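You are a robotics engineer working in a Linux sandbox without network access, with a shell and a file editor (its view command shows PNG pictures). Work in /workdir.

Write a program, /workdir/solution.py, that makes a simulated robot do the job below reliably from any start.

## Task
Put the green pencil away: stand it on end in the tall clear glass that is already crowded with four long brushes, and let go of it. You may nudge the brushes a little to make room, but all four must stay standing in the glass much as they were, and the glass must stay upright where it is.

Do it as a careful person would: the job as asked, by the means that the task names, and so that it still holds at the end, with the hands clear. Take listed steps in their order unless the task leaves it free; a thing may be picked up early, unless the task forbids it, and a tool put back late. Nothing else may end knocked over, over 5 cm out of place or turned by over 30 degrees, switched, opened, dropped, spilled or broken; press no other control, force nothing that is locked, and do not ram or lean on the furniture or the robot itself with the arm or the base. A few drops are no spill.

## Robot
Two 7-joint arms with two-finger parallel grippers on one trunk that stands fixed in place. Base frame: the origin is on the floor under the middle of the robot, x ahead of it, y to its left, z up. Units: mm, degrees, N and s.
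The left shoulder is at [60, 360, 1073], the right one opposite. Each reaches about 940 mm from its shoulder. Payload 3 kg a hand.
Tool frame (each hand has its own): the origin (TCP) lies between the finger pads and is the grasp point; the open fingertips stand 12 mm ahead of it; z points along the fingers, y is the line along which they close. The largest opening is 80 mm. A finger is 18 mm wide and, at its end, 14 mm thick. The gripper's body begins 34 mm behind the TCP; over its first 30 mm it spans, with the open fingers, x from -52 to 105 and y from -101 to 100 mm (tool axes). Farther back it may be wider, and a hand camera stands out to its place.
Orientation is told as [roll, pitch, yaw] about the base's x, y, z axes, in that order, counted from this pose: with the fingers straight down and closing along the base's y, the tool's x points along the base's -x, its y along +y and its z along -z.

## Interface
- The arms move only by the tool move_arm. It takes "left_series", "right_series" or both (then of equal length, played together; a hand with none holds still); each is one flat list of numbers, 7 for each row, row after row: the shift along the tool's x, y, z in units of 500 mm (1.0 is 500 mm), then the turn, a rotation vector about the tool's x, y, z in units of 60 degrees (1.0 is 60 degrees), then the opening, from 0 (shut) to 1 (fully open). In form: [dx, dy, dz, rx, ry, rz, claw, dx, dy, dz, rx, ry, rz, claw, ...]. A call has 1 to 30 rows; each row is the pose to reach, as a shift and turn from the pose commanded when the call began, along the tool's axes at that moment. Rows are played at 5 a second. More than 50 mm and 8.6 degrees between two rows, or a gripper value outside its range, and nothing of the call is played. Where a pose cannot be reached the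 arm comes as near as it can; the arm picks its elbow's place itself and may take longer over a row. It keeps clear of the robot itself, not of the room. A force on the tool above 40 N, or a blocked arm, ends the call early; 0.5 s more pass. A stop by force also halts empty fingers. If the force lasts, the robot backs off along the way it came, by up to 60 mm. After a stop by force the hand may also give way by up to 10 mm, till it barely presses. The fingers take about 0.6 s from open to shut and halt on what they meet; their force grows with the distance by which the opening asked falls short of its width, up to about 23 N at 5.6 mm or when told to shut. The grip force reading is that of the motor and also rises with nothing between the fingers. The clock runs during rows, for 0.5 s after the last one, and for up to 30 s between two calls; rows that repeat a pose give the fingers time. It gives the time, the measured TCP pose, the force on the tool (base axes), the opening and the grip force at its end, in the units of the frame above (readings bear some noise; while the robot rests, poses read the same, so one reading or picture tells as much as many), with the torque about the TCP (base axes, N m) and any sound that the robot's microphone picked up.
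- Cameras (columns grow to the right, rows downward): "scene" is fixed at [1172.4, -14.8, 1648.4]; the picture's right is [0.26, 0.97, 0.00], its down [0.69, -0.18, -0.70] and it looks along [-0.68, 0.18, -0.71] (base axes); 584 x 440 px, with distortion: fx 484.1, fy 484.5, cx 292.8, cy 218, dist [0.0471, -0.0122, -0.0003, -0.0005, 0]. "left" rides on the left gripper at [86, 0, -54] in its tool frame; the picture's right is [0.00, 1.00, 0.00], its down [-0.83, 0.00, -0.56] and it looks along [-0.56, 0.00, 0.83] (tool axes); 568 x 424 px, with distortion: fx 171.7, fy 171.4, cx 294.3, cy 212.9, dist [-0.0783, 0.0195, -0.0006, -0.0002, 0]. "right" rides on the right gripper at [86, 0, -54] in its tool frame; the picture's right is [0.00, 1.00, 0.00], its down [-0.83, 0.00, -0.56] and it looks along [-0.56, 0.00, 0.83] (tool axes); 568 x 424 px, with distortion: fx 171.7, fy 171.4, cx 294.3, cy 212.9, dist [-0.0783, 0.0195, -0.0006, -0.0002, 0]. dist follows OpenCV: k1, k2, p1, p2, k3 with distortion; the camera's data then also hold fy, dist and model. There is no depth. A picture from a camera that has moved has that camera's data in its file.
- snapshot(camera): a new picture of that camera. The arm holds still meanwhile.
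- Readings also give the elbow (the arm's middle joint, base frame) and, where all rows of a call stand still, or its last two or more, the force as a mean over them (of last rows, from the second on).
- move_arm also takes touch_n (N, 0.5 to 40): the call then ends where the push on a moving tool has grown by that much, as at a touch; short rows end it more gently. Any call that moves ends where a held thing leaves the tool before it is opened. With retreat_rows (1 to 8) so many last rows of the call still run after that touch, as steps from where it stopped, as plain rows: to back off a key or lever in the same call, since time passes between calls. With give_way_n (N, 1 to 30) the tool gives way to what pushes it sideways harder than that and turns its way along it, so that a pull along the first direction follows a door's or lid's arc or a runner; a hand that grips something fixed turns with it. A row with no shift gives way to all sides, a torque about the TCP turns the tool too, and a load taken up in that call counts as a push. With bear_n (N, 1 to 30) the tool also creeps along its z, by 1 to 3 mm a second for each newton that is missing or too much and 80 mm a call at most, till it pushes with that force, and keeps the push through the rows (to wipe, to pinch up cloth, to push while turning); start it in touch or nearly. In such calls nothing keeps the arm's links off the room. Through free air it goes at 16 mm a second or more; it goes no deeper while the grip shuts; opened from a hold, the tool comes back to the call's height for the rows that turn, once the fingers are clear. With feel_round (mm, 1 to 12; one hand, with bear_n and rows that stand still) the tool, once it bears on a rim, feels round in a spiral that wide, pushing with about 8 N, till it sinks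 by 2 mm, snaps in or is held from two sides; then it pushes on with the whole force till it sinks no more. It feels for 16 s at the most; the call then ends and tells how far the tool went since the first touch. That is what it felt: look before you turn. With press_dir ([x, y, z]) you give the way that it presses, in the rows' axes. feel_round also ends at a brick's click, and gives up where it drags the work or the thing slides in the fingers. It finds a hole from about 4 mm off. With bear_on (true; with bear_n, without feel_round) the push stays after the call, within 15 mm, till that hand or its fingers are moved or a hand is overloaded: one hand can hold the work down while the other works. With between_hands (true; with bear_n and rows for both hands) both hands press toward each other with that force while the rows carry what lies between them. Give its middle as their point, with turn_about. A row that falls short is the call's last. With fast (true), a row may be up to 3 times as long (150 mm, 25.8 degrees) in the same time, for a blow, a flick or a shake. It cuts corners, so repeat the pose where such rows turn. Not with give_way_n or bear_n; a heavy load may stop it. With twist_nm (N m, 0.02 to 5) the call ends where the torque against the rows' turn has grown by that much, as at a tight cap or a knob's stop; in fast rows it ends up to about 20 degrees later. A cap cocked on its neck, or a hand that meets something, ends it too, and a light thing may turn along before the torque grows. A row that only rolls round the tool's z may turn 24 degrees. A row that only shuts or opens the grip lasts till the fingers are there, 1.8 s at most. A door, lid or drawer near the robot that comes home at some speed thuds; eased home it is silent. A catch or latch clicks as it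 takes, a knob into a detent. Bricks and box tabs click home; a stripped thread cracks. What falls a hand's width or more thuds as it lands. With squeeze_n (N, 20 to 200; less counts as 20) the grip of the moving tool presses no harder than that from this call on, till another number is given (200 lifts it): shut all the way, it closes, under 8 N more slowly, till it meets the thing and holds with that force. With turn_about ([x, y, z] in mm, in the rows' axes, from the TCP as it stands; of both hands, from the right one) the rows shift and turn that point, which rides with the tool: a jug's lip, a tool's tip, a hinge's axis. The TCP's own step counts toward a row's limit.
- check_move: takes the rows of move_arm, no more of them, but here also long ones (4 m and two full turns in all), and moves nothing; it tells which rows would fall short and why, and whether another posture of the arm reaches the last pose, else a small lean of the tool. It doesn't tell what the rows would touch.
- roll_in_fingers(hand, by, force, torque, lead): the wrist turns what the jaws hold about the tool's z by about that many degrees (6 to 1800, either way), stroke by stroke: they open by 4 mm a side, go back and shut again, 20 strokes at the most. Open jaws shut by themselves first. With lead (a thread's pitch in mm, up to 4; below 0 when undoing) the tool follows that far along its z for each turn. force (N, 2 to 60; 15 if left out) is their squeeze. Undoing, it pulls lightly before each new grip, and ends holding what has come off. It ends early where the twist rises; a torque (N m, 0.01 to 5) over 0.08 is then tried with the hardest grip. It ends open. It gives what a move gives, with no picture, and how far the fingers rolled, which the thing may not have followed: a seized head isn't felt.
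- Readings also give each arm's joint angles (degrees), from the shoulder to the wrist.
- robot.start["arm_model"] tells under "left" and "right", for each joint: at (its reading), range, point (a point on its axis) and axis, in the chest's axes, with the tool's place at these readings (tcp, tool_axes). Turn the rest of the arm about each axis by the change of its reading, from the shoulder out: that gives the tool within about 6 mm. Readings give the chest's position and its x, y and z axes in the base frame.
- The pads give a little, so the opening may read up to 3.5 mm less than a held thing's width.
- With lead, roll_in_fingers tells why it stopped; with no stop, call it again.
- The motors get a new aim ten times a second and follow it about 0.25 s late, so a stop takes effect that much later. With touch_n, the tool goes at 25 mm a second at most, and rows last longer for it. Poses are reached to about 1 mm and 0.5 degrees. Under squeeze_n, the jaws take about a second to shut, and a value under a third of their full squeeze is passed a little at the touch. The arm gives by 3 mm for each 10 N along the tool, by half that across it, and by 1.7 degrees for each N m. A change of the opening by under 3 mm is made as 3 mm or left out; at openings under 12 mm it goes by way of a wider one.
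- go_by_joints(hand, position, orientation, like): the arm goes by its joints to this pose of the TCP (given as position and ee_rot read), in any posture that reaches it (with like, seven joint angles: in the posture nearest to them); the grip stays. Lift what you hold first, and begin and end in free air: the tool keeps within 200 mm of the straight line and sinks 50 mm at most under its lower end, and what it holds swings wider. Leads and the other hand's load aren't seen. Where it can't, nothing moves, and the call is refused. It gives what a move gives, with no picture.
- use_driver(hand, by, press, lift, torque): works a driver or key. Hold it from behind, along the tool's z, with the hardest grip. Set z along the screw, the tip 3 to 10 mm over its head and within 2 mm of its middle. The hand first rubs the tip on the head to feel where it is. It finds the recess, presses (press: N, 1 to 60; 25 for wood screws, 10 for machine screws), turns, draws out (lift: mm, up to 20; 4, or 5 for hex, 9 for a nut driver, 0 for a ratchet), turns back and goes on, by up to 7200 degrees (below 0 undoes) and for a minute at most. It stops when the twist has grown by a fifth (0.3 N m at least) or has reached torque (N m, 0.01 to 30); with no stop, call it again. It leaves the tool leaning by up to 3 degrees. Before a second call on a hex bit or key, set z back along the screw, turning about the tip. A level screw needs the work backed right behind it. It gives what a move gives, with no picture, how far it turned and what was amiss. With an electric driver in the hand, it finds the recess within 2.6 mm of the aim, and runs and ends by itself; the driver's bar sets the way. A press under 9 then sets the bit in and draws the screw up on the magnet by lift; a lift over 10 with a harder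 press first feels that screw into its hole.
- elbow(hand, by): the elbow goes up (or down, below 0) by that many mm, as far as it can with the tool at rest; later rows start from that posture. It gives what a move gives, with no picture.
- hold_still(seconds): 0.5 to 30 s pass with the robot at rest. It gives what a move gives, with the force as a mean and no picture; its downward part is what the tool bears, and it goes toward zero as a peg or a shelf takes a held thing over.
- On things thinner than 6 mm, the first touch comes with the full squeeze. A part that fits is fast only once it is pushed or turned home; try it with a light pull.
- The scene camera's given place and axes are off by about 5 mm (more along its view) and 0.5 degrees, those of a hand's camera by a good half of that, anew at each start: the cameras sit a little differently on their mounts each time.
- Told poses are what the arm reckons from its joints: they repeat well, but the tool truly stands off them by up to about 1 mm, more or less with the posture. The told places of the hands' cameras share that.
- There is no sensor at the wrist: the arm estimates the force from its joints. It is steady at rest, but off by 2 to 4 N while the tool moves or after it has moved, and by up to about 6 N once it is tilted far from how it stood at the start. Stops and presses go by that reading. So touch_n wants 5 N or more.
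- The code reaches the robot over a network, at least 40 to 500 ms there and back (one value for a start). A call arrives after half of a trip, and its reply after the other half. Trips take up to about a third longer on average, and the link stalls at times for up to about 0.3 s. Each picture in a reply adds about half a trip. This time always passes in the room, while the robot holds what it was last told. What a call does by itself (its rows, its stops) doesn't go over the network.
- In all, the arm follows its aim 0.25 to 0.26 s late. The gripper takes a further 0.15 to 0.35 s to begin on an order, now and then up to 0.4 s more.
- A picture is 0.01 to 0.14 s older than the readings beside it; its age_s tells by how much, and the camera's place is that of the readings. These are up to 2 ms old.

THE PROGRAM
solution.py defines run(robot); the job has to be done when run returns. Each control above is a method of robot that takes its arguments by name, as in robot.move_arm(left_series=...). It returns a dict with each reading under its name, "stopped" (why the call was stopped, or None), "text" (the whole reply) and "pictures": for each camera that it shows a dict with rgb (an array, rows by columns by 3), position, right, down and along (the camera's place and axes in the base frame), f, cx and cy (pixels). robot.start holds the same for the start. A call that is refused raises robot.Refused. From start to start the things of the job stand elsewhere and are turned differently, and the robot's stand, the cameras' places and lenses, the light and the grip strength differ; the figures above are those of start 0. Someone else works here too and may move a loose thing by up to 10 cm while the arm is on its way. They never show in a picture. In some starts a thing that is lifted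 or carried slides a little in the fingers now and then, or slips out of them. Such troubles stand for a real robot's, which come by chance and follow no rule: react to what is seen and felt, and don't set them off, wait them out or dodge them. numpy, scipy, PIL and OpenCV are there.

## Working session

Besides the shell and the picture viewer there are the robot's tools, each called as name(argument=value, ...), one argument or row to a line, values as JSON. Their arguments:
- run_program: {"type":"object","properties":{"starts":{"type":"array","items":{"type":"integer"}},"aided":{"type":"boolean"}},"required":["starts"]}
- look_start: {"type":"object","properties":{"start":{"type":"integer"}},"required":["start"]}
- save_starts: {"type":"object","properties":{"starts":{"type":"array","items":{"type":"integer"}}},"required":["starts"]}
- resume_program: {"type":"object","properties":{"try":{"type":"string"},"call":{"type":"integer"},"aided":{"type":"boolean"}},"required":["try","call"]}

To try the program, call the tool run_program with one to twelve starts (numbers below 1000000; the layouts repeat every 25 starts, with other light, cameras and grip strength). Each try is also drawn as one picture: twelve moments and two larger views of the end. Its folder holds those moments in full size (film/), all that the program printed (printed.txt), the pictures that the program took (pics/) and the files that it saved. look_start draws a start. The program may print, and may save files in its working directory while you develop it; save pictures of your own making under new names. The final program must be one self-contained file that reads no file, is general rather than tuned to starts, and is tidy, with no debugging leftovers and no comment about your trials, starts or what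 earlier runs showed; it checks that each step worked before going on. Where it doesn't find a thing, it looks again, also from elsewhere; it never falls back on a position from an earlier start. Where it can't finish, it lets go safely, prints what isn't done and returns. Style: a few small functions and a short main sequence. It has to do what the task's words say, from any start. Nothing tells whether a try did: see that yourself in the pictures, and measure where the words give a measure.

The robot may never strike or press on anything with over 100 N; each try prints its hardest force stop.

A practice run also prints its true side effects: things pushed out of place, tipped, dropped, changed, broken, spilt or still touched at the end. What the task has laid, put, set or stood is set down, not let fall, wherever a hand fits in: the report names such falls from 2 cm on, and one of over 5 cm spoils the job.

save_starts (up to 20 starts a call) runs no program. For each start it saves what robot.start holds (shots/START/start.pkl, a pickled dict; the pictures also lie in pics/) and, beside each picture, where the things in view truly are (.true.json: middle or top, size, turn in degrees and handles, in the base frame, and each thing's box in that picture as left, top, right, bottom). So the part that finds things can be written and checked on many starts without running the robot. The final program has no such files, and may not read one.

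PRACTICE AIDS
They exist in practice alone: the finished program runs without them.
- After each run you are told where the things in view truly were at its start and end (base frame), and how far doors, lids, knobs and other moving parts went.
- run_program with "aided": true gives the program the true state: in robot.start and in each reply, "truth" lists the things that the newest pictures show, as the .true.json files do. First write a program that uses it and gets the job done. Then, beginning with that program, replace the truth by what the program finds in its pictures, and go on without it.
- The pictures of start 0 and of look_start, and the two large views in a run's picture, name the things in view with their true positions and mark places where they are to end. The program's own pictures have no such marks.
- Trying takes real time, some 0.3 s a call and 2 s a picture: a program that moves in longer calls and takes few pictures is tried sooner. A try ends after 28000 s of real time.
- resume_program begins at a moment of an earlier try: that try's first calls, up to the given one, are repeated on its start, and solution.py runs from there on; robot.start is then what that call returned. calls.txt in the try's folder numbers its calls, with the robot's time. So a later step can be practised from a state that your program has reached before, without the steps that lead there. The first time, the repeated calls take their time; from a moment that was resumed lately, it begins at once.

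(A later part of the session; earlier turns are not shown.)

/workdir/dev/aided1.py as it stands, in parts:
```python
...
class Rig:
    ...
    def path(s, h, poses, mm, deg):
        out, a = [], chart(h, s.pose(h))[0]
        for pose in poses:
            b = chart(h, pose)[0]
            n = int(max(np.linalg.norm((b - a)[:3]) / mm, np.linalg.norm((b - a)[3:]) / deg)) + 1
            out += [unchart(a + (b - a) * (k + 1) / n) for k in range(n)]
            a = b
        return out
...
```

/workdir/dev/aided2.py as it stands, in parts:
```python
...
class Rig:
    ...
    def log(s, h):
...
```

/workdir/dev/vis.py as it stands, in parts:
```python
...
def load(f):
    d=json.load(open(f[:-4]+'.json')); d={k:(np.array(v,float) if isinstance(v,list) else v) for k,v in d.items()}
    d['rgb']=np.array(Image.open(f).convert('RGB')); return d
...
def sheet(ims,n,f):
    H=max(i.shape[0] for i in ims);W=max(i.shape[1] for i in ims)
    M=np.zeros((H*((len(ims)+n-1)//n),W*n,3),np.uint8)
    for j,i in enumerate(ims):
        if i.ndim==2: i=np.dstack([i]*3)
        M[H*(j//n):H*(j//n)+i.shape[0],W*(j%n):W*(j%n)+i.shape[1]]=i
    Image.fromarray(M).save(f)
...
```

```bash
cd /workdir && cat dev/vis.py && ls runs/005_start0 && for i in 0 1 2 3 4 5 6 7 8 9 10 11; do echo "== $i"; grep -E "PENCIL MOVED|MISHAP|RELAY|DIRECT|GLASS CHANGED" runs/005_start$i/printed.txt | cut -c1-170; done
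```

```text
import numpy as np, cv2, json, pickle, glob
from PIL import Image
def load(f):
    d=json.load(open(f[:-4]+'.json')); d={k:(np.array(v,float) if isinstance(v,list) else v) for k,v in d.items()}
    d['rgb']=np.array(Image.open(f).convert('RGB')); return d
def project(pic,P):
    P=np.asarray(P,float); c=(P-pic['position'])@np.array([pic['right'],pic['down'],pic['along']]).T
    x,y=c[...,0]/c[...,2],c[...,1]/c[...,2]; k1,k2,p1,p2,k3=pic['dist']; r=x*x+y*y
    g=1+k1*r+k2*r*r+k3*r**3
    return np.stack([pic['f']*(x*g+2*p1*x*y+p2*(r+2*x*x))+pic['cx'],pic['fy']*(y*g+p1*(r+2*y*y)+2*p2*x*y)+pic['cy']],-1)
def crop(pic,c,r,z,pts=None):
    x0,y0=int(c[0]-r),int(c[1]-r)
    im=Image.fromarray(pic['rgb']).crop((x0,y0,x0+2*r,y0+2*r)).resize((2*r*z,2*r*z),Image.BICUBIC)
    im=np.array(im)
    if pts is not None:
        for u,v in pts: cv2.circle(im,(int((u-x0+.5)*z),int((v-y0+.5)*z)),1,(0,200,255),-1)
    return im
def sheet(ims,n,f):
    H=max(i.shape[0] for i in ims);W=max(i.shape[1] for i in ims)
    M=np.zeros((H*((len(ims)+n-1)//n),W*n,3),np.uint8)
    for j,i in enumerate(ims):
        if i.ndim==2: i=np.dstack([i]*3)
        M[H*(j//n):H*(j//n)+i.shape[0],W*(j%n):W*(j%n)+i.shape[1]]=i
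    Image.fromarray(M).save(f)
def rays(pic,uv):
    K=np.array([[pic['f'],0,pic['cx']],[0,pic['fy'],pic['cy']],[0,0,1.]])
    n=cv2.undistortPointsIter(np.asarray(uv,float).reshape(-1,1,2),K,np.asarray(pic['dist'],float),None,None,(3,50,1e-9)).reshape(-1,2)
    d=np.c_[n,np.ones(len(n))]@np.array([pic['right'],pic['down'],pic['along']])
    return d/np.linalg.norm(d,axis=1,keepdims=True)
def tri(obs):
    A=0;b=0
    for p,uv in obs:
        d=rays(p,[uv])[0]; M=np.eye(3)-np.outer(d,d); A=A+M; b=b+M@p['position']
    return np.linalg.solve(A,b)
calls.txt
film
film.png
log.pkl
pics
printed.txt
solution.py
== 0
DIRECT left 20 {'way': 252, 'side': 135, 'out': 11, 'low': 8, 'gap': 17, 'room': 7, 'far': 659, 'bend': 120} 6
MISHAP missed
DIRECT left 20 {'way': 252, 'side': 135, 'out': 11, 'low': 8, 'gap': 17, 'room': 7, 'far': 659, 'bend': 120} 6
== 1
RELAY left ((55, -1, 24, 0, 36), True, Pencil(end=array([775., 586., 804.]), along=array([-0., -1.,  0.])))
MISHAP missed
DIRECT right 20 {'way': 354, 'side': 270, 'out': 18, 'low': 8, 'gap': 16, 'room': 7, 'far': 668, 'bend': 45} 6
== 2
RELAY right ((86, -1, 12, 0, 100), False, Pencil(end=array([775.,  36., 804.]), along=array([-0., -1.,  0.])))
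MISHAP missed
RELAY right ((86, -1, 24, -25, 100), False, Pencil(end=array([775.,  36., 804.]), along=array([-0., -1.,  0.])))
MISHAP missed
RELAY right ((25, -1, 24, 0, 100), False, Pencil(end=array([752.7,  83.1, 804. ]), along=array([ 0.3, -1. ,  0. ])))
MISHAP stopped in row 2 (right hand): the held thing left the tool; the commanded pose is now the measured one
RELAY right ((55, -1, 24, 0, 100), False, Pencil(end=array([775.,  36., 804.]), along=array([-0., -1.,  0.])))
DIRECT left 20 {'way': 48, 'side': 285, 'out': 11, 'low': 8, 'gap': 15, 'room': 7, 'far': 573, 'bend': 60} 6
    GLASS CHANGED [[770.0, 231.0], [791.0, 229.0], [789.0, 241.0], [775.0, 252.0], [763.0, 249.0]] [[770.0, 231.0], [791.0, 227.0], [789.0, 242.0], [775.0, 252.0], [763.0
    GLASS CHANGED [[770.0, 231.0], [791.0, 227.0], [789.0, 242.0], [775.0, 252.0], [763.0, 249.0]] [[770.0, 231.0], [787.0, 219.0], [789.0, 242.0], [775.0, 252.0], [763.0
    GLASS CHANGED [[770.0, 231.0], [787.0, 219.0], [789.0, 242.0], [775.0, 252.0], [763.0, 249.0]] [[770.0, 231.0], [761.0, 220.0], [789.0, 242.0], [775.0, 252.0], [763.0
== 3
DIRECT left 20 {'way': 288, 'side': 210, 'out': 18, 'low': 8, 'gap': 14, 'room': 6, 'far': 542, 'bend': 61} 6
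PENCIL MOVED Pencil(end=array([709.9, -97.7, 804. ]), along=array([ 0.6, -0.8,  0. ])) Pencil(end=array([ 763.7, -117.6,  804. ]), along=array([ 0.6, -0.8,  0. ]))
MISHAP moved
RELAY right ((86, 1, 24, 0, 100), False, Pencil(end=array([764.2, -39.2, 804. ]), along=array([ 0.7, -0.7,  0. ])))
DIRECT left 20 {'way': 288, 'side': 210, 'out': 18, 'low': 8, 'gap': 14, 'room': 6, 'far': 542, 'bend': 61} 6
== 4
RELAY right ((86, -1, 12, 0, 46), False, Pencil(end=array([727.7, -16.9, 804. ]), along=array([ 0.3, -1. ,  0. ])))
DIRECT left 0 {'way': 264, 'side': 30, 'out': 18, 'low': 8, 'gap': 9, 'room': 4, 'far': 672, 'bend': 77} 6
== 5
RELAY right ((86, -1, 12, 0, 46), True, Pencil(end=array([ 739.2, -239.2,  804. ]), along=array([ 0.7, -0.7,  0. ])))
RELAY right ((86, 1, 0, 0, 78), False, Pencil(end=array([ 764.2, -239.2,  804. ]), along=array([ 0.7, -0.7,  0. ])))
MISHAP missed
DIRECT right 0 {'way': 78, 'side': 345, 'out': 18, 'low': 8, 'gap': 17, 'room': 7, 'far': 602, 'bend': 59} 6
== 6
RELAY right ((86, -1, 0, 0, 100), False, Pencil(end=array([752.7,  33.1, 804. ]), along=array([ 0.3, -1. ,  0. ])))
DIRECT left 0 {'way': 288, 'side': 210, 'out': 18, 'low': 8, 'gap': 13, 'room': 7, 'far': 564, 'bend': 57} 6
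== 7
DIRECT left 20 {'way': 288, 'side': 210, 'out': 18, 'low': 8, 'gap': 15, 'room': 7, 'far': 642, 'bend': 63} 6
MISHAP missed
DIRECT left 20 {'way': 288, 'side': 210, 'out': 18, 'low': 8, 'gap': 15, 'room': 7, 'far': 642, 'bend': 63} 6
MISHAP stopped in row 5 (left hand): the held thing left the tool; the commanded pose is now the measured one
DIRECT left 20 {'way': 288, 'side': 210, 'out': 18, 'low': 8, 'gap': 15, 'room': 7, 'far': 642, 'bend': 63} 6
== 8
RELAY left ((86, -1, 12, 0, 100), False, Pencil(end=array([768. , 124.5, 804. ]), along=array([-0.5, -0.9,  0. ])))
DIRECT left 10 {'way': 72, 'side': 330, 'out': 11, 'low': 8, 'gap': 12, 'room': 6, 'far': 670, 'bend': 79} 6
MISHAP stopped in row 6 (left hand): the held thing left the tool; the commanded pose is now the measured one
RELAY left ((86, -1, 0, 0, 67), False, Pencil(end=array([725.5, 143. , 804. ]), along=array([ 0.9, -0.5,  0. ])))
RELAY left ((86, -1, 0, 0, 41), False, Pencil(end=array([725.5, 143. , 804. ]), along=array([ 0.9, -0.5,  0. ])))
MISHAP stopped in row 2 (left hand): the held thing left the tool; the commanded pose is now the measured one
DIRECT left 20 {'way': 66, 'side': 345, 'out': 18, 'low': 8, 'gap': 15, 'room': 6, 'far': 666, 'bend': 73} 6
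MISHAP stopped in row 4 (left hand): the held thing left the tool; the commanded pose is now the measured one
DIRECT left 20 {'way': 66, 'side': 345, 'out': 18, 'low': 8, 'gap': 15, 'room': 6, 'far': 666, 'bend': 73} 6
MISHAP stopped in row 5 (left hand): the held thing left the tool; the commanded pose is now the measured one
DIRECT left 20 {'way': 66, 'side': 345, 'out': 18, 'low': 8, 'gap': 15, 'room': 6, 'far': 666, 'bend': 73} 6
== 9
RELAY right ((25, -1, 24, 0, 51), False, Pencil(end=array([ 797.3, -433.1,  804. ]), along=array([-0.3,  1. ,  0. ])))
DIRECT right 20 {'way': 102, 'side': 0, 'out': 11, 'low': 8, 'gap': 15, 'room': 6, 'far': 639, 'bend': 76} 6
== 10
RELAY right ((86, 1, 0, 0, 100), False, Pencil(end=array([752.7,  33.1, 804. ]), along=array([ 0.3, -1. ,  0. ])))
MISHAP missed
RELAY left ((86, -1, 24, 0, 100), True, Pencil(end=array([707. , 425.5, 804. ]), along=array([0.5, 0.9, 0. ])))
RELAY left ((86, -1, 0, 0, 100), False, Pencil(end=array([782. , 375.5, 804. ]), along=array([0.5, 0.9, 0. ])))
RELAY left ((86, -1, 0, 0, 55), False, Pencil(end=array([782. , 375.5, 804. ]), along=array([0.5, 0.9, 0. ])))
RELAY left ((86, 1, 0, 0, 57), False, Pencil(end=array([782. , 375.5, 804. ]), along=array([0.5, 0.9, 0. ])))
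DIRECT left 0 {'way': 276, 'side': 195, 'out': 18, 'low': 8, 'gap': 14, 'room': 7, 'far': 633, 'bend': 76} 6
== 11
DIRECT right 20 {'way': 342, 'side': 195, 'out': 18, 'low': 8, 'gap': 18, 'room': 7, 'far': 666, 'bend': 60} 6
MISHAP missed
DIRECT left 20 {'way': 276, 'side': 195, 'out': 18, 'low': 8, 'gap': 16, 'room': 7, 'far': 519, 'bend': 69} 6
MISHAP stopped in row 5 (left hand): the held thing left the tool; the commanded pose is now the measured one
DIRECT left 20 {'way': 276, 'side': 195, 'out': 18, 'low': 8, 'gap': 16, 'room': 7, 'far': 519, 'bend': 69} 6
```

```bash
cd /workdir && grep -vE "^   check" runs/005_start7/printed.txt | cut -c1-210 | sed -e 's/the force on the tool changed by as much as was asked/TOUCH/' | sed -n 6,80p
```

```text
PENCIL Pencil(end=array([737.3, 104.2, 804. ]), along=array([ 0.5, -0.9,  0. ])) GLASS [859. 238.   0.]
DIRECT left 20 {'way': 288, 'side': 210, 'out': 18, 'low': 8, 'gap': 15, 'room': 7, 'far': 642, 'bend': 63} 6
move aloft left [ 743.6   93.  1120.4] err [-0.   0.2  0.4] 0.5 None [ 11.  24.   9.  83.  11.  58. -47.] est -50 634 open 36.0 t 18.1
move pre left [742.7  93.2 884.8] err [-0.9  0.4  0.4] 0.1 None [ 12.  39.   9.  95.  15.  32. -54.] est -57 595 open 36.0 t 20.6
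move  left [743.4  92.9 820. ] err [-0.2  0.1 -0.4] 0.1 None [ 12.  46.  10.  94.  15.  27. -56.] est -58 601 open 36.0 t 22.6
move touch left [743.8  92.8 813.4] err [ 0.2 -0.   4. ] 0.5 stopped in row 4 (left hand): TOUCH; the commanded pose now li [ 12.  47.   9.  93.  15.  27. -55.] e
move  left [743.7  92.8 814.2] err [-0.1  0.  -0.2] 0.0 None [ 12.  47.   9.  93.  15.  27. -55.] est -58 603 open 36.0 t 25.3
grip 0.0 22.6 None
    in hand: centre [-52.3 -77.7  29.8] dist 60.2 [705.0, 3.0, 804.0] [799.0, 809.0]
MISHAP missed
grip 25.2 0.0 None
move  left [ 742.7   92.8 1119.4] err [-1.   0.  -0.6] 0.0 None [ 12.  24.   9.  83.  11.  59. -46.] est -49 635 open 25.2 t 32.2
PENCIL Pencil(end=array([672.8,  82.7, 804. ]), along=array([ 0.4, -0.9,  0. ])) GLASS [859. 238.   0.]
DIRECT left 20 {'way': 288, 'side': 210, 'out': 18, 'low': 8, 'gap': 15, 'room': 7, 'far': 642, 'bend': 63} 6
move aloft left [ 677.9   70.6 1120.1] err [ 0.2 -0.1  0.1] 0.1 None [ 11.  15.  12.  97.  14.  55. -52.] est -54 589 open 36.0 t 34.9
move pre left [677.8  70.5 885.5] err [ 0.1 -0.2  1.1] 0.0 None [ 13.  32.  12. 108.  17.  28. -60.] est -62 547 open 36.0 t 37.5
move  left [677.3  71.4 819.9] err [-0.4  0.7 -0.5] 0.0 None [ 12.  39.  13. 106.  18.  22. -62.] est -64 551 open 36.0 t 39.5
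move touch left [677.4  70.8 813.5] err [-0.3  0.1  4.1] 0.1 stopped in row 4 (left hand): TOUCH; the commanded pose now li [ 12.  40.  13. 106.  18.  21. -62.] e
move  left [677.5  70.8 814.3] err [ 0.1  0.  -0.2] 0.1 None [ 12.  40.  13. 106.  18.  22. -62.] est -64 553 open 36.0 t 42.3
grip 6.5 28.9 None
    in hand: centre [-65.3   0.1  34.7] dist 73.9 [705.0, 3.0, 804.0] [799.0, 809.0]
move lift left [676.9  70.6 882. ] err [-0.8 -0.1 -2.4] 0.1 stopped in row 5 (left hand): the held thing left the tool; the commanded pose is now the measured one [ 12.  32.  12. 108.  17.  28. -60.] est -62 54
    in hand: centre [-37.7  -0.6  96.6] dist 103.7 [702.0, 7.0, 804.0] [800.0, 808.0]
MISHAP stopped in row 5 (left hand): the held thing left the tool; the commanded pose is now the measured one
grip 25.2 0.0 None
move  left [ 676.9   71.3 1120. ] err [-0.1  0.6  0. ] 0.1 None [ 11.  15.  12.  97.  13.  55. -52.] est -54 589 open 25.2 t 50.6
PENCIL Pencil(end=array([669.8,  86.7, 804. ]), along=array([ 0.4, -0.9,  0. ])) GLASS [859. 238.   0.]
DIRECT left 20 {'way': 288, 'side': 210, 'out': 18, 'low': 8, 'gap': 15, 'room': 7, 'far': 642, 'bend': 63} 6
move aloft left [ 674.9   74.2 1120.1] err [ 0.2 -0.5  0.1] 0.2 None [ 11.  14.  12.  98.  14.  55. -52.] est -55 586 open 36.0 t 53.1
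move pre left [675.6  75.  883.9] err [ 0.9  0.3 -0.5] 0.1 None [ 11.  32.  14. 109.  16.  28. -60.] est -62 543 open 36.0 t 55.9
move  left [674.7  74.6 821.1] err [ 0.  -0.1  0.7] 0.0 None [ 12.  39.  13. 107.  18.  22. -62.] est -64 548 open 36.0 t 57.9
move touch left [674.7  74.7 813.5] err [0.  0.  4.1] 0.1 stopped in row 4 (left hand): TOUCH; the commanded pose now li [ 12.  40.  13. 107.  17.  21. -63.] est 
move  left [674.7  74.6 814.4] err [ 0.  -0.1 -0.1] 0.1 None [ 12.  40.  13. 107.  17.  21. -63.] est -64 549 open 36.0 t 60.5
grip 6.5 29.4 None
    in hand: centre [-64.9   0.   35.1] dist 73.8 [702.0, 7.0, 804.0] [800.0, 808.0]
move lift left [674.4  74.3 883.8] err [-0.3 -0.4 -0.6] 0.4 None [ 12.  31.  13. 109.  16.  28. -60.] est -61 543 open 6.5 t 64.7
    in hand: centre [-64.6   0.3  35.5] dist 73.7 [702.0, 7.0, 872.0] [867.0, 877.0]
move stage left [ 838.7  238.4 1199.1] err [-0.1  0.4 -0.9] 0.2 None [-16.  38.  16.  75.  95.  77.  60.] est 58 642 open 6.5 t 74.4
    in hand: centre [-63.8   1.   37.1] dist 73.8 [856.0, 195.0, 1142.0] [1065.0, 1219.0]
move hover left [ 839.   237.6 1126.9] err [ 0.2 -0.4 -0.3] 0.6 None [-7. 35.  7. 76. 72. 65. 71.] est 67 641 open 6.5 t 77.6
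    in hand: centre [-63.4   0.   36.2] dist 73.0 [847.0, 228.0, 1055.0] [969.0, 1141.0]
move  left [ 838.5  238.1 1073. ] err [-0.3  0.1  0.8] 0.5 None [-6. 38.  6. 78. 75. 64. 65.] est 63 634 open 6.5 t 79.7
    in hand: centre [-63.4   0.4  36.3] dist 73.1 [847.0, 229.0, 1001.0] [915.0, 1087.0]
move  left [838.9 237.7 982.5] err [ 0.1 -0.3  0.3] 0.4 None [-7. 45.  7. 79. 77. 61. 58.] est 57 631 open 6.5 t 82.5
    in hand: centre [-63.8   0.6  36.7] dist 73.6 [847.0, 228.0, 910.0] [824.0, 997.0]
move seat left [838.3 238.  971.8] err [-0.5 -0.   1.6] 0.1 None [-7. 46.  7. 79. 77. 61. 57.] est 57 632 open 6.5 t 84.3
    in hand: centre [-63.3   0.5  35.9] dist 72.8 [846.0, 229.0, 900.0] [814.0, 986.0]
grip 14.6 0.0 None
move  left [ 838.7  238.4 1012.2] err [-0.1  0.4 -0. ] 0.2 None [-7. 42.  7. 79. 76. 62. 60.] est 59 632 open 14.6 t 88.6
move  left [ 839.8  238.9 1200.5] err [1.  0.9 0.5] 0.2 None [-16.  38.  17.  75.  95.  77.  61.] est 58 643 open 14.6 t 92.2
move survey left [ 792.7  276.9 1119.6] err [-0.8 -0.3 -0.4] 0.2 None [  8.  39.  -2.  55.   1.  86. -53.] est -52 697 open 14.6 t 97.7
move survey left [ 790.3  248.5 1120.2] err [ 0.5 -0.1  0.2] 0.2 None [13. 39. -8. 55.  5. 86. -2.] est 0 698 open 14.6 t 100.3
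move survey left [ 784.7  220.  1120. ] err [-0.1 -0.1  0. ] 0.3 None [ 19.  39. -14.  55.   9.  87.  49.] est 53 698 open 14.6 t 102.9
move park left [ 500.5  421.3 1150. ] err [0.5 1.3 0. ] 0.5 None [ 16. -22. -21. 129.  -8.  72. -37.] est -44 455 open 79.9 t 107.3
```

```bash
cd /workdir && for i in 2 8 11; do echo "=== $i"; grep -E "^grip|in hand|MISHAP|RELAY|DIRECT|PENCIL|move (lift|stage|carry|touch|lay)" runs/005_start$i/printed.txt | sed -e 's/the force on the tool changed by as much as was asked/TOUCH/' -e 's/stopped in row . (.* hand): //' -e 's/; the commanded.*//' -e 's/None \[.*//' -e 's/Pencil(end=array//' -e 's/along=array//' | cut -c1-130 | head -64; done
```

```text
=== 2
PENCIL ([802. , -83.5, 804. ]), ([ 0.1, -1. ,  0. ])) GLASS [770. 231.   0.]
RELAY right ((86, -1, 12, 0, 100), False, ([775.,  36., 804.]), ([-0., -1.,  0.])))
move touch right [ 811.2 -168.3  820.7] err [ 0.2  0.7 12.1] 0.3 TOUCH
grip 0.0 16.8 None
    in hand: centre [-43.4 -24.   26.7] dist 50.9 [830.0, -118.0, 804.0] [798.0, 809.0]
MISHAP missed
grip 25.0 0.0 None
PENCIL ([823. , -32.5, 804. ]), ([ 0.1, -1. ,  0. ])) GLASS [770. 231.   0.]
RELAY right ((86, -1, 24, -25, 100), False, ([775.,  36., 804.]), ([-0., -1.,  0.])))
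move touch right [ 832.2 -118.1  814.8] err [ 0.2 -0.1  5.2] 0.3 TOUCH
grip 0.0 17.3 None
    in hand: centre [ 7.1 -0.9 16.3] dist 17.8 [834.0, -118.0, 804.0] [799.0, 808.0]
MISHAP missed
grip 25.0 0.0 None
PENCIL ([856.9, -34.3, 804. ]), ([-0.2, -1. ,  0. ])) GLASS [770. 231.   0.]
RELAY right ((25, -1, 24, 0, 100), False, ([752.7,  83.1, 804. ]), ([ 0.3, -1. ,  0. ])))
move touch right [ 831.8 -179.1  815.1] err [ 0.4 -0.   5.5] 0.4 TOUCH
grip 5.8 21.7 None
    in hand: centre [-51.    0.2  35.5] dist 62.1 [842.0, -119.0, 804.0] [798.0, 809.0]
move lift right [ 831.  -179.2  844.3] err [-0.4 -0.1 -0.3] 0.5 the held thing left the tool
    in hand: centre [-35.1  -0.3  59.5] dist 69.1 [841.0, -124.0, 804.0] [798.0, 809.0]
MISHAP the held thing left the tool
grip 25.0 0.0 None
PENCIL ([855.9, -39.3, 804. ]), ([-0.2, -1. ,  0. ])) GLASS [770. 231.   0.]
RELAY right ((55, -1, 24, 0, 100), False, ([775.,  36., 804.]), ([-0., -1.,  0.])))
move touch right [ 836.1 -153.9  815. ] err [0.5 0.6 5.4] 0.4 TOUCH
grip 5.8 22.4 None
    in hand: centre [-23.7  -0.3  23.8] dist 33.6 [841.0, -124.0, 804.0] [798.0, 809.0]
move lift right [ 835.9 -153.3  844.4] err [ 0.3  1.2 -0.2] 0.3 
    in hand: centre [-23.1   0.1  23.8] dist 33.1 [841.0, -123.0, 832.0] [826.0, 838.0]
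move carry right [775.5 -81.5 844.7] err [ 0.5 -0.5  0.1] 0.3 
    in hand: centre [-22.7  -0.3  24. ] dist 33.0 [776.0, -51.0, 832.0] [826.0, 838.0]
    in hand: centre [-23.4  -0.   23.8] dist 33.4 [775.0, -49.0, 808.0] [802.0, 814.0]
move lay right [775.6 -80.9 815.8] err [0.6 0.1 5.2] 0.3 TOUCH
    in hand: centre [-23.4  -0.3  23.4] dist 33.1 [776.0, -50.0, 804.0] [798.0, 809.0]
    in hand: centre [-23.2   0.   23.5] dist 33.1 [775.0, -50.0, 805.0] [800.0, 811.0]
grip 24.6 0.0 None
PENCIL ([775.,  36., 804.]), ([ 0., -1.,  0.])) GLASS [770. 231.   0.]
DIRECT left 20 {'way': 48, 'side': 285, 'out': 11, 'low': 8, 'gap': 15, 'room': 7, 'far': 573, 'bend': 60} 6
move touch left [774.9  23.1 814.4] err [-0.1  0.1  5. ] 0.2 TOUCH
grip 6.7 21.8 None
    in hand: centre [-64.7   0.1  35.5] dist 73.8 [775.0, -50.0, 804.0] [799.0, 809.0]
move lift left [774.9  23.5 883.8] err [-0.1  0.5 -0.6] 0.3 
    in hand: centre [-64.3  -0.   35.2] dist 73.3 [775.0, -49.0, 873.0] [867.0, 879.0]
move stage left [ 766.2  212.6 1199.9] err [ 0.2  0.4 -0.1] 0.3 
    in hand: centre [-59.9   0.5  42. ] dist 73.2 [801.0, 252.0, 1149.0] [1077.0, 1221.0]
    in hand: centre [-61.1   0.4  42.9] dist 74.6 [778.0, 227.0, 1056.0] [970.0, 1143.0]
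    in hand: centre [-62.    0.5  42.2] dist 75.1 [779.0, 227.0, 999.0] [913.0, 1085.0]
    in hand: centre [-62.    0.3  41.7] dist 74.7 [778.0, 228.0, 910.0] [824.0, 996.0]
    in hand: centre [-61.7   0.   42.2] dist 74.8 [779.0, 227.0, 900.0] [814.0, 986.0]
grip 14.7 0.0 None
=== 8
PENCIL ([ 724.4, -230.9,  804. ]), ([-0.7,  0.8,  0. ])) GLASS [810. 282.   0.]
RELAY left ((86, -1, 12, 0, 100), False, ([768. , 124.5, 804. ]), ([-0.5, -0.9,  0. ])))
move touch left [ 668.  -164.8  814.2] err [0.  1.2 5.6] 0.4 TOUCH
grip 5.4 35.8 None
    in hand: centre [ 2.1 -0.1 11. ] dist 11.2 [668.0, -166.0, 804.0] [799.0, 809.0]
move lift left [ 668.3 -165.6  842.7] err [ 0.3  0.4 -0.9] 0.4 
    in hand: centre [ 2.1 -0.4 10.5] dist 10.7 [668.0, -166.0, 832.0] [826.0, 837.0]
move carry left [725.2  49.5 844.8] err [ 0.2 -0.5  1.2] 0.2 
    in hand: centre [ 2.2  0.4 11.6] dist 11.8 [725.0, 50.0, 833.0] [828.0, 838.0]
    in hand: centre [ 2.5 -0.6 11.3] dist 11.6 [725.0, 50.0, 808.0] [802.0, 813.0]
move lay left [725.   49.8 815.8] err [ 0.  -0.2  6.2] 0.1 TOUCH
    in hand: centre [ 2.3  0.1 11.6] dist 11.8 [725.0, 50.0, 804.0] [799.0, 809.0]
    in hand: centre [ 2.2 -0.1 11.6] dist 11.8 [725.0, 50.0, 805.0] [800.0, 810.0]
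grip 25.4 0.0 None
PENCIL ([769. , 124.5, 804. ]), ([-0.5, -0.9,  0. ])) GLASS [810. 282.   0.]
DIRECT left 10 {'way': 72, 'side': 330, 'out': 11, 'low': 8, 'gap': 12, 'room': 6, 'far': 670, 'bend': 79} 6
move touch left [762.4 113.1 813.7] err [-0.1 -0.1  5.3] 0.3 TOUCH
grip 6.6 35.4 None
    in hand: centre [-70.6  -0.2  22.8] dist 74.2 [725.0, 50.0, 804.0] [800.0, 808.0]
move lift left [762.9 112.9 882.8] err [ 0.4 -0.3 -0.6] 0.4 
    in hand: centre [-70.1  -0.5  22.4] dist 73.6 [726.0, 50.0, 873.0] [868.0, 877.0]
move stage left [ 751.3  118.2 1072.3] err [ -65.8 -149.1 -127.7] 120.7 the held thing left the tool
    in hand: centre [ 66.5   6.3 260.6] dist 269.0 [766.0, 132.0, 804.0] [800.0, 808.0]
MISHAP the held thing left the tool
grip 25.0 0.0 None
PENCIL ([809. , 206.5, 804. ]), ([-0.5, -0.9,  0. ])) GLASS [810. 282.   0.]
RELAY left ((86, -1, 0, 0, 67), False, ([725.5, 143. , 804. ]), ([ 0.9, -0.5,  0. ])))
move touch left [766.7 131.9 812.4] err [ 0.7 -0.1  5.4] 0.2 TOUCH
grip 6.0 36.0 None
    in hand: centre [-0.  -0.5  9.7] dist 9.7 [766.0, 132.0, 804.0] [800.0, 808.0]
move lift left [766.4 131.6 841.3] err [ 0.4 -0.4 -0.7] 0.2 
    in hand: centre [0.7 0.  9.3] dist 9.3 [766.0, 131.0, 832.0] [828.0, 835.0]
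move carry left [800.4 100.2 842.3] err [0.4 0.2 0.3] 0.4 
    in hand: centre [ 0.6 -0.1  9.3] dist 9.3 [801.0, 100.0, 833.0] [829.0, 837.0]
    in hand: centre [ 0.2  0.1 10. ] dist 10.0 [800.0, 99.0, 808.0] [804.0, 812.0]
move lay left [800.5  99.7 813.4] err [ 0.5 -0.3  5.4] 0.4 TOUCH
    in hand: centre [0.8 0.3 9.4] dist 9.4 [801.0, 99.0, 804.0] [800.0, 808.0]
    in hand: centre [ 0.5 -0.1  9.4] dist 9.4 [800.0, 100.0, 805.0] [801.0, 809.0]
grip 24.8 0.1 None
PENCIL ([725.5, 143. , 804. ]), ([ 0.9, -0.5,  0. ])) GLASS [810. 282.   0.]
RELAY left ((86, -1, 0, 0, 41), False, ([725.5, 143. , 804. ]), ([ 0.9, -0.5,  0. ])))
move touch left [799.7 100.  812.5] err [-0.3  0.   5.5] 0.4 TOUCH
grip 6.0 36.0 None
    in hand: centre [0.5 0.1 9.7] dist 9.7 [800.0, 100.0, 804.0] [800.0, 808.0]
move lift left [799.7 100.2 841.4] err [-0.3  0.2 -0.6] 0.4 the held thing left the tool
    in hand: centre [ 1.3  1.6 37.4] dist 37.4 [800.0, 98.0, 804.0] [798.0, 809.0]
MISHAP the held thing left the tool
grip 25.0 0.1 None
PENCIL ([724.5, 141. , 804. ]), ([ 0.9, -0.5,  0. ])) GLASS [810. 282.   0.]
DIRECT left 20 {'way': 66, 'side': 345, 'out': 18, 'low': 8, 'gap': 15, 'room': 6, 'far': 666, 'bend': 73} 6
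move touch left [735.4 134.7 814.7] err [-0.4  0.2  5.3] 0.2 TOUCH
grip 6.6 36.5 None
    in hand: centre [-65.2  -0.4  35.9] dist 74.5 [799.0, 98.0, 804.0] [798.0, 809.0]
move lift left [735.6 134.4 883.7] err [-0.2 -0.1 -0.7] 0.1 
    in hand: centre [-64.7   0.1  36. ] dist 74.0 [799.0, 98.0, 872.0] [866.0, 878.0]
move stage left [ 735.1  135.2 1004.7] err [ -89.6 -132.3 -195.3] 138.6 the held thing left the tool
    in hand: centre [ 37.9  -0.7 199.8] dist 203.4 [763.0, 118.0, 804.0] [798.0, 809.0]
MISHAP the held thing left the tool
grip 25.0 0.1 None
PENCIL ([690.1, 163.6, 804. ]), ([ 0.8, -0.5,  0. ])) GLASS [810. 282.   0.]
DIRECT left 20 {'way': 66, 'side': 345, 'out': 18, 'low': 8, 'gap': 15, 'room': 6, 'far': 666, 'bend': 73} 6
move touch left [701.6 157.1 814.8] err [0.5 0.4 5.4] 0.3 TOUCH
grip 6.6 35.9 None
    in hand: centre [-64.3   0.2  36. ] dist 73.7 [763.0, 118.0, 804.0] [798.0, 809.0]
=== 11
PENCIL ([ 718.7, -127.9,  804. ]), ([0.6, 0.8, 0. ])) GLASS [697. 195.   0.]
DIRECT right 20 {'way': 342, 'side': 195, 'out': 18, 'low': 8, 'gap': 18, 'room': 7, 'far': 666, 'bend': 60} 6
move touch right [ 727.1 -117.3  814.7] err [0.  0.6 5.3] 0.4 TOUCH
grip 0.0 27.8 None
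    in hand: centre [-92.3  49.8  46.2] dist 103.2 [755.0, -7.0, 804.0] [799.0, 809.0]
MISHAP missed
grip 25.1 0.2 None
PENCIL ([698.6, -71.9, 804. ]), ([0.7, 0.8, 0. ])) GLASS [697. 195.   0.]
DIRECT left 20 {'way': 276, 'side': 195, 'out': 18, 'low': 8, 'gap': 16, 'room': 7, 'far': 519, 'bend': 69} 6
move touch left [707.1 -62.6 815.3] err [-0.  -0.5  5.9] 0.2 TOUCH
grip 6.5 36.2 None
    in hand: centre [-65.1   0.9  36.5] dist 74.6 [755.0, -7.0, 804.0] [799.0, 809.0]
move lift left [707.4 -61.8 879.7] err [ 0.3  0.3 -4.7] 0.3 the held thing left the tool
    in hand: centre [-39.6  -0.7  95. ] dist 102.9 [754.0, -10.0, 804.0] [799.0, 809.0]
MISHAP the held thing left the tool
grip 25.1 0.1 None
PENCIL ([697.6, -74.9, 804. ]), ([0.7, 0.8, 0. ])) GLASS [697. 195.   0.]
DIRECT left 20 {'way': 276, 'side': 195, 'out': 18, 'low': 8, 'gap': 16, 'room': 7, 'far': 519, 'bend': 69} 6
move touch left [706.7 -65.2 815.3] err [ 0.6 -0.1  5.9] 0.1 TOUCH
grip 6.5 36.9 None
    in hand: centre [-64.1   0.4  36.6] dist 73.8 [754.0, -10.0, 804.0] [799.0, 809.0]
move lift left [705.8 -64.3 884.8] err [-0.3  0.8  0.4] 0.1 
    in hand: centre [-63.9   0.8  37. ] dist 73.8 [753.0, -9.0, 872.0] [867.0, 877.0]
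move stage left [ 676.9  199.7 1199.9] err [-0.1 -0.5 -0.1] 0.3 
    in hand: centre [-63.3   0.3  40.8] dist 75.3 [686.0, 150.0, 1144.0] [1069.0, 1218.0]
    in hand: centre [-63.8   0.3  40.7] dist 75.7 [683.0, 185.0, 1053.0] [967.0, 1139.0]
    in hand: centre [-63.5   0.6  40.8] dist 75.5 [683.0, 185.0, 998.0] [912.0, 1084.0]
    in hand: centre [-63.7   0.7  40.9] dist 75.7 [684.0, 185.0, 909.0] [823.0, 995.0]
    in hand: centre [-63.6   0.6  40.2] dist 75.2 [684.0, 186.0, 900.0] [814.0, 986.0]
grip 15.4 0.0 None
```

```bash
cd /workdir && cat > /tmp/a.py <<'E'
import sys; sys.path.insert(0,'dev')
from vis import *
L={i:pickle.load(open(f'runs/005_start{i}/log.pkl','rb')) for i in range(12)}
for i in L: print(i,[ (e['name']) for e in L[i]].__len__(), end='; ')
ims=[]
for i in (2,4,6):
    names=('lifted','stage','hover','entered')
    for n in names:
        e=[e for e in L[i] if e['name']==n][-1]
        ims.append(cv2.resize(e['pic']['rgb'][90:424,194:394],None,fx=1.5,fy=1.5,interpolation=cv2.INTER_CUBIC))
sheet(ims,6,'/tmp/s.png')
E
python /tmp/a.py
```

```text
0 22; 1 22; 2 35; 3 26; 4 23; 5 27; 6 23; 7 26; 8 46; 9 23; 10 42; 11 26; 
```

View /tmp/s.png

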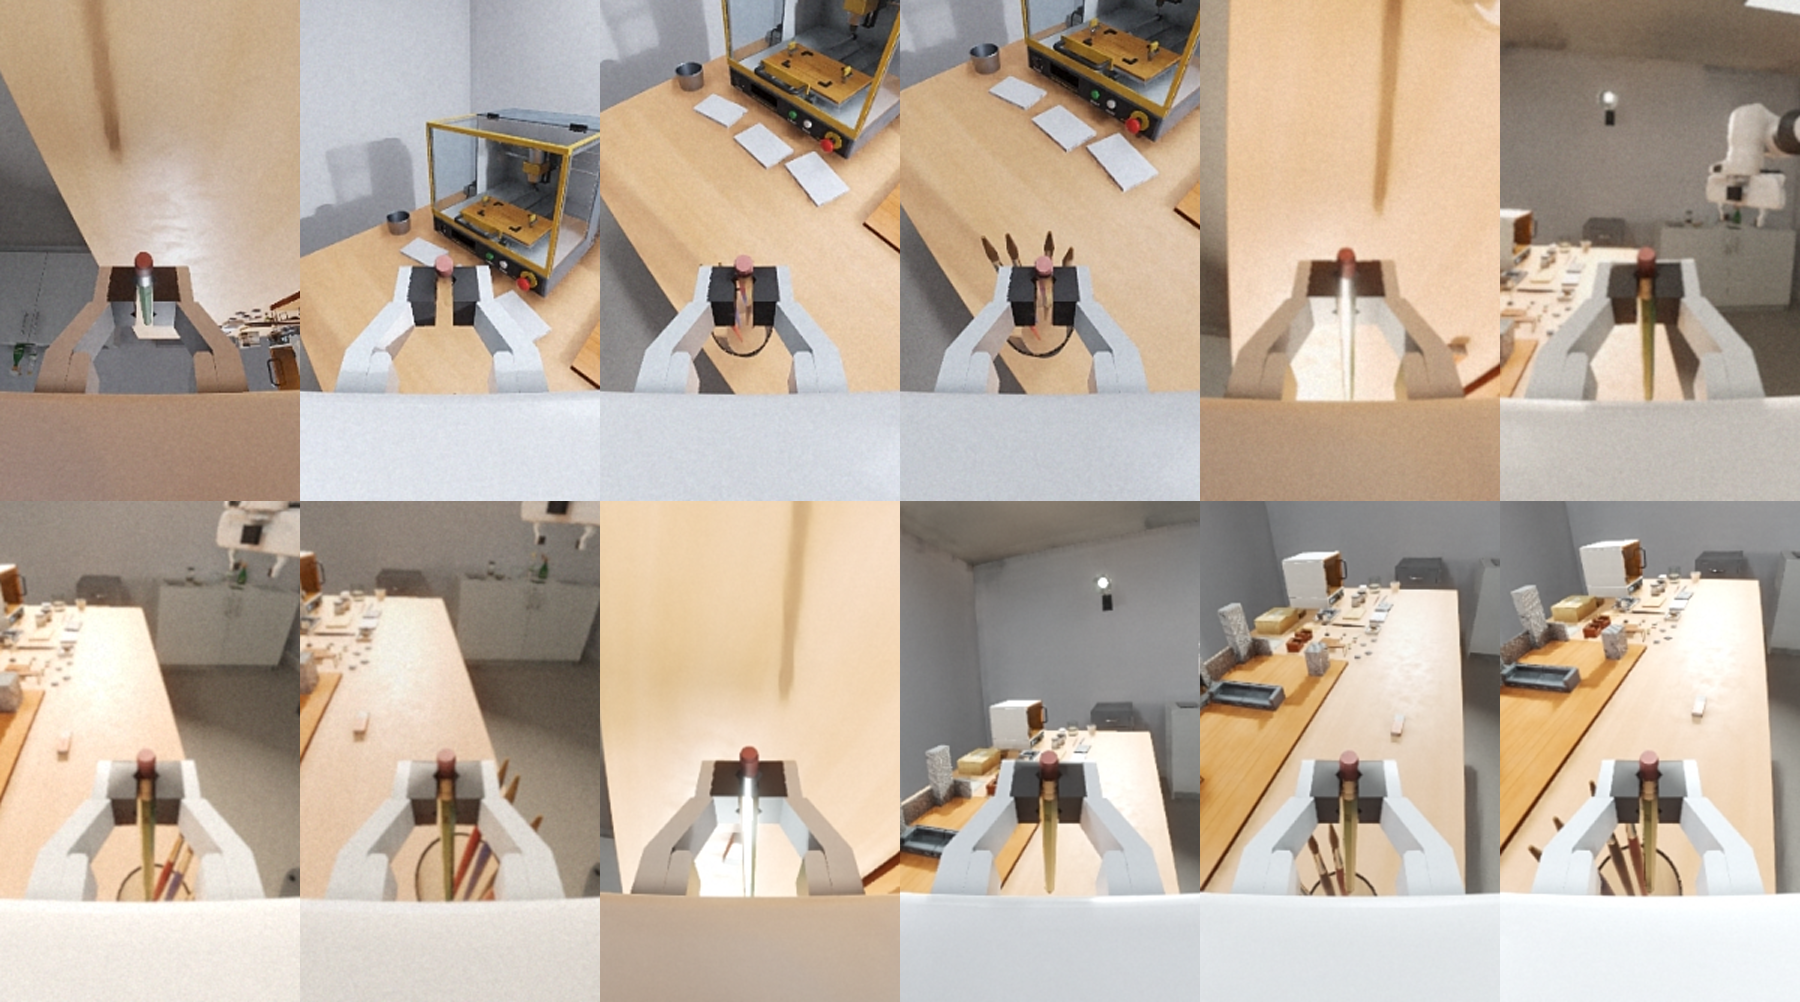

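```bash
cd /workdir && cat > /tmp/a.py <<'E'
import sys; sys.path.insert(0,'dev')
from vis import *
L={i:pickle.load(open(f'runs/005_start{i}/log.pkl','rb')) for i in range(12)}
ims=[]
for i in (1,4,9):
    ims+=[e['pic']['rgb'] for e in L[i] if e['name']=='park']
sheet(ims,3,'/tmp/s.png')
for i in L:
    p=[e['pic'] for e in L[i] if e['cam']=='scene'][0]
    g=[t for t in L[i][2]['truth'] if t['name']=='tall glass']
    print(i,np.round(p['position']),np.round(p['along'],2),round(p['f']),p['rgb'].shape, g and g[0]['centre'], [ (e['pic']['rgb'].shape, round(e['pic']['f'])) for e in L[i][:1]])
E
python /tmp/a.py
```

```text
0 [1172.  -15. 1648.] [-0.68  0.18 -0.71] 484 (440, 584, 3) [641.0, 468.0, 875.0] [((424, 568, 3), 172)]
1 [1176.  787. 1860.] [-0.48 -0.58 -0.66] 586 (440, 584, 3) [737.0, 202.0, 875.0] [((424, 568, 3), 172)]
2 [1149. -568. 1956.] [-0.41  0.46 -0.79] 575 (440, 584, 3) [770.0, 231.0, 875.0] [((424, 568, 3), 172)]
3 [1104. -396. 1598.] [-0.52  0.46 -0.72] 425 (440, 584, 3) [758.0, 225.0, 875.0] [((424, 568, 3), 172)]
4 [1115. -494. 1911.] [-0.43  0.46 -0.78] 586 (440, 584, 3) [772.0, 92.0, 875.0] [((424, 568, 3), 172)]
5 [ 830.  418. 1673.] [-0.23 -0.64 -0.73] 520 (440, 584, 3) [762.0, -93.0, 875.0] [((424, 568, 3), 172)]
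6 [1187. -341. 1532.] [-0.65  0.38 -0.66] 459 (440, 584, 3) [784.0, 171.0, 875.0] [((424, 568, 3), 172)]
7 [1068. -290. 1642.] [-0.5   0.46 -0.74] 464 (440, 584, 3) [859.0, 238.0, 875.0] [((424, 568, 3), 172)]
8 [ 913.  677. 1494.] [-0.39 -0.72 -0.57] 452 (440, 584, 3) [810.0, 282.0, 875.0] [((424, 568, 3), 172)]
9 [ 812. -632. 1585.] [-0.28  0.71 -0.64] 484 (440, 584, 3) [707.0, -29.0, 875.0] [((424, 568, 3), 172)]
10 [ 896.  718. 1510.] [-0.34 -0.76 -0.55] 492 (440, 584, 3) [808.0, 255.0, 875.0] [((424, 568, 3), 172)]
11 [1172. -329. 1504.] [-0.67  0.41 -0.62] 420 (440, 584, 3) [697.0, 195.0, 875.0] [((424, 568, 3), 172)]
```

View /tmp/s.png

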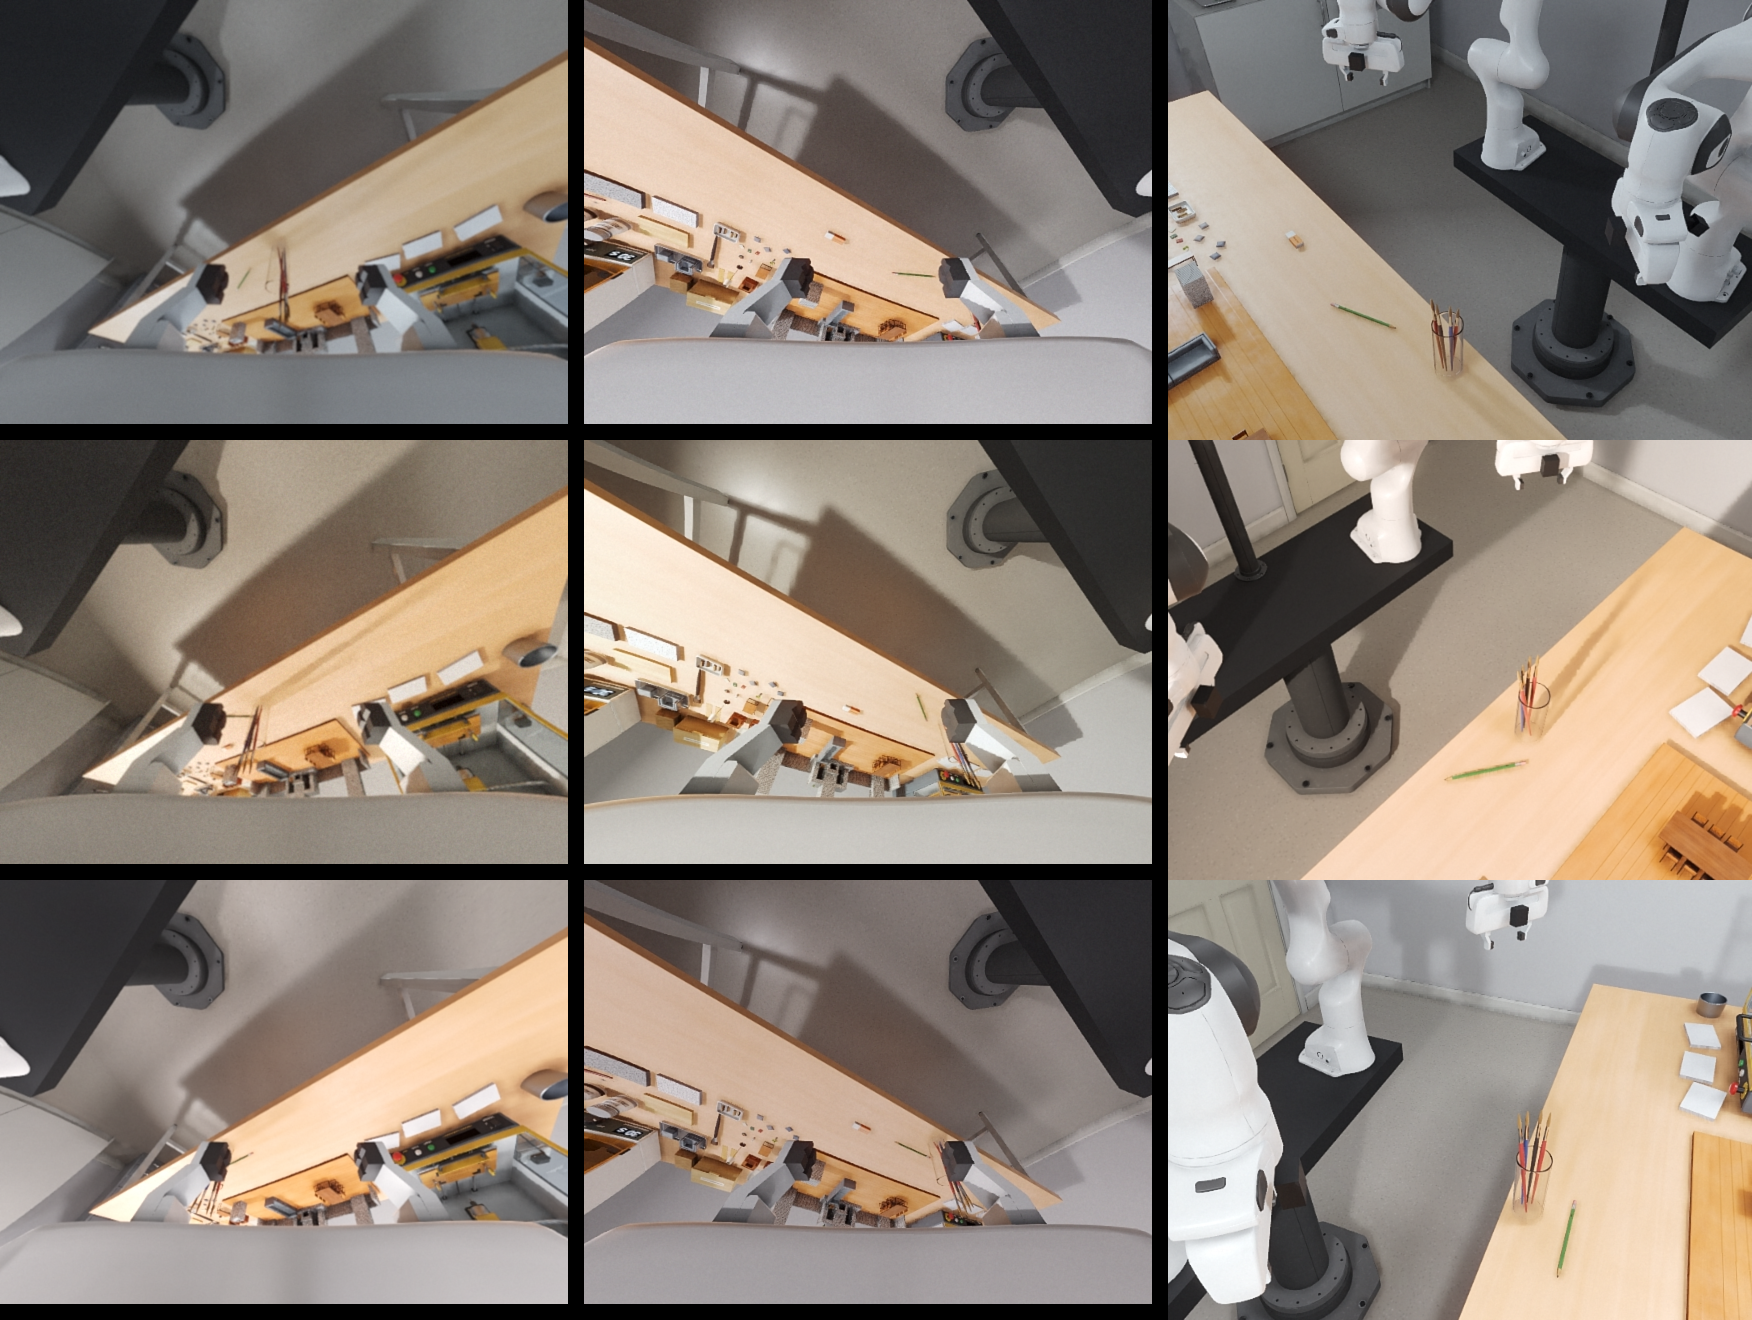

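```bash
cd /workdir && cat > /tmp/a.py <<'E'
import sys; sys.path.insert(0,'dev')
from vis import *
L={i:pickle.load(open(f'runs/005_start{i}/log.pkl','rb')) for i in range(12)}
ims=[]
for n in ('pre','gripped'):
  for i,k in ((1,-1),(3,-1),(4,0),(4,-1),(6,0),(6,-1),(9,0),(10,-1),(11,-1)):
    e=[e for e in L[i] if e['name']==n][k]
    ims.append(e['pic']['rgb'][0:380,194:394])
sheet(ims,9,'/tmp/s.png')
E
python /tmp/a.py; grep -E "check|RELAY|DIRECT" runs/005_start10/printed.txt | cut -c1-200 | awk '!s[substr($0,1,60)]++' | head -30
```

```text
   check 11 every row is in reach
RELAY right ((86, 1, 0, 0, 100), False, Pencil(end=array([752.7,  33.1, 804. ]), along=array([ 0.3, -1. ,  0. ])))
   check 12 every row is in reach
RELAY left ((86, -1, 24, 0, 100), True, Pencil(end=array([707. , 425.5, 804. ]), along=array([0.5, 0.9, 0. ])))
   check 15 left hand would fall short: row 5, 6, 7, 8, 9, 10, 11, 12, 13, 14, 15 (row 5: joint 7 at its end (1 is at the shoulder); short by 4.0 mm and 69.0 degrees; another posture of the arm reache
   check 10 left hand would fall short: row 5, 6, 7, 8, 9, 10 (row 5: the arm is stretched; short by 6.0 mm and 185.0 degrees; another posture of the arm reaches the last pose)
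   check 10 left hand would fall short: row 5, 6, 7, 8, 9 (row 5: the arm is stretched; short by 6.0 mm and 185.0 degrees; another posture of the arm reaches the last pose)
   check 11 left hand would fall short: row 5, 6, 7, 8, 9 (row 5: the arm is stretched; short by 6.0 mm and 185.0 degrees; another posture of the arm reaches the last pose)
   check 14 left hand would fall short: row 5, 6, 7, 8, 9, 10, 11, 12, 13, 14 (row 5: the arm is stretched; short by 6.0 mm and 185.0 degrees; another posture of the arm reaches the last pose)
   check 6 every row is in reach
RELAY left ((86, -1, 0, 0, 100), False, Pencil(end=array([782. , 375.5, 804. ]), along=array([0.5, 0.9, 0. ])))
RELAY left ((86, -1, 0, 0, 55), False, Pencil(end=array([782. , 375.5, 804. ]), along=array([0.5, 0.9, 0. ])))
   check 14 left hand would fall short: row 9, 10, 11, 12, 13, 14 (row 9: joint 2, 7 at its end (1 is at the shoulder); short by 7.0 mm and 49.0 degrees; another posture of the arm reaches the last po
   check 9 every row is in reach
RELAY left ((86, 1, 0, 0, 57), False, Pencil(end=array([782. , 375.5, 804. ]), along=array([0.5, 0.9, 0. ])))
DIRECT left 0 {'way': 276, 'side': 195, 'out': 18, 'low': 8, 'gap': 14, 'room': 7, 'far': 633, 'bend': 76} 6
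```

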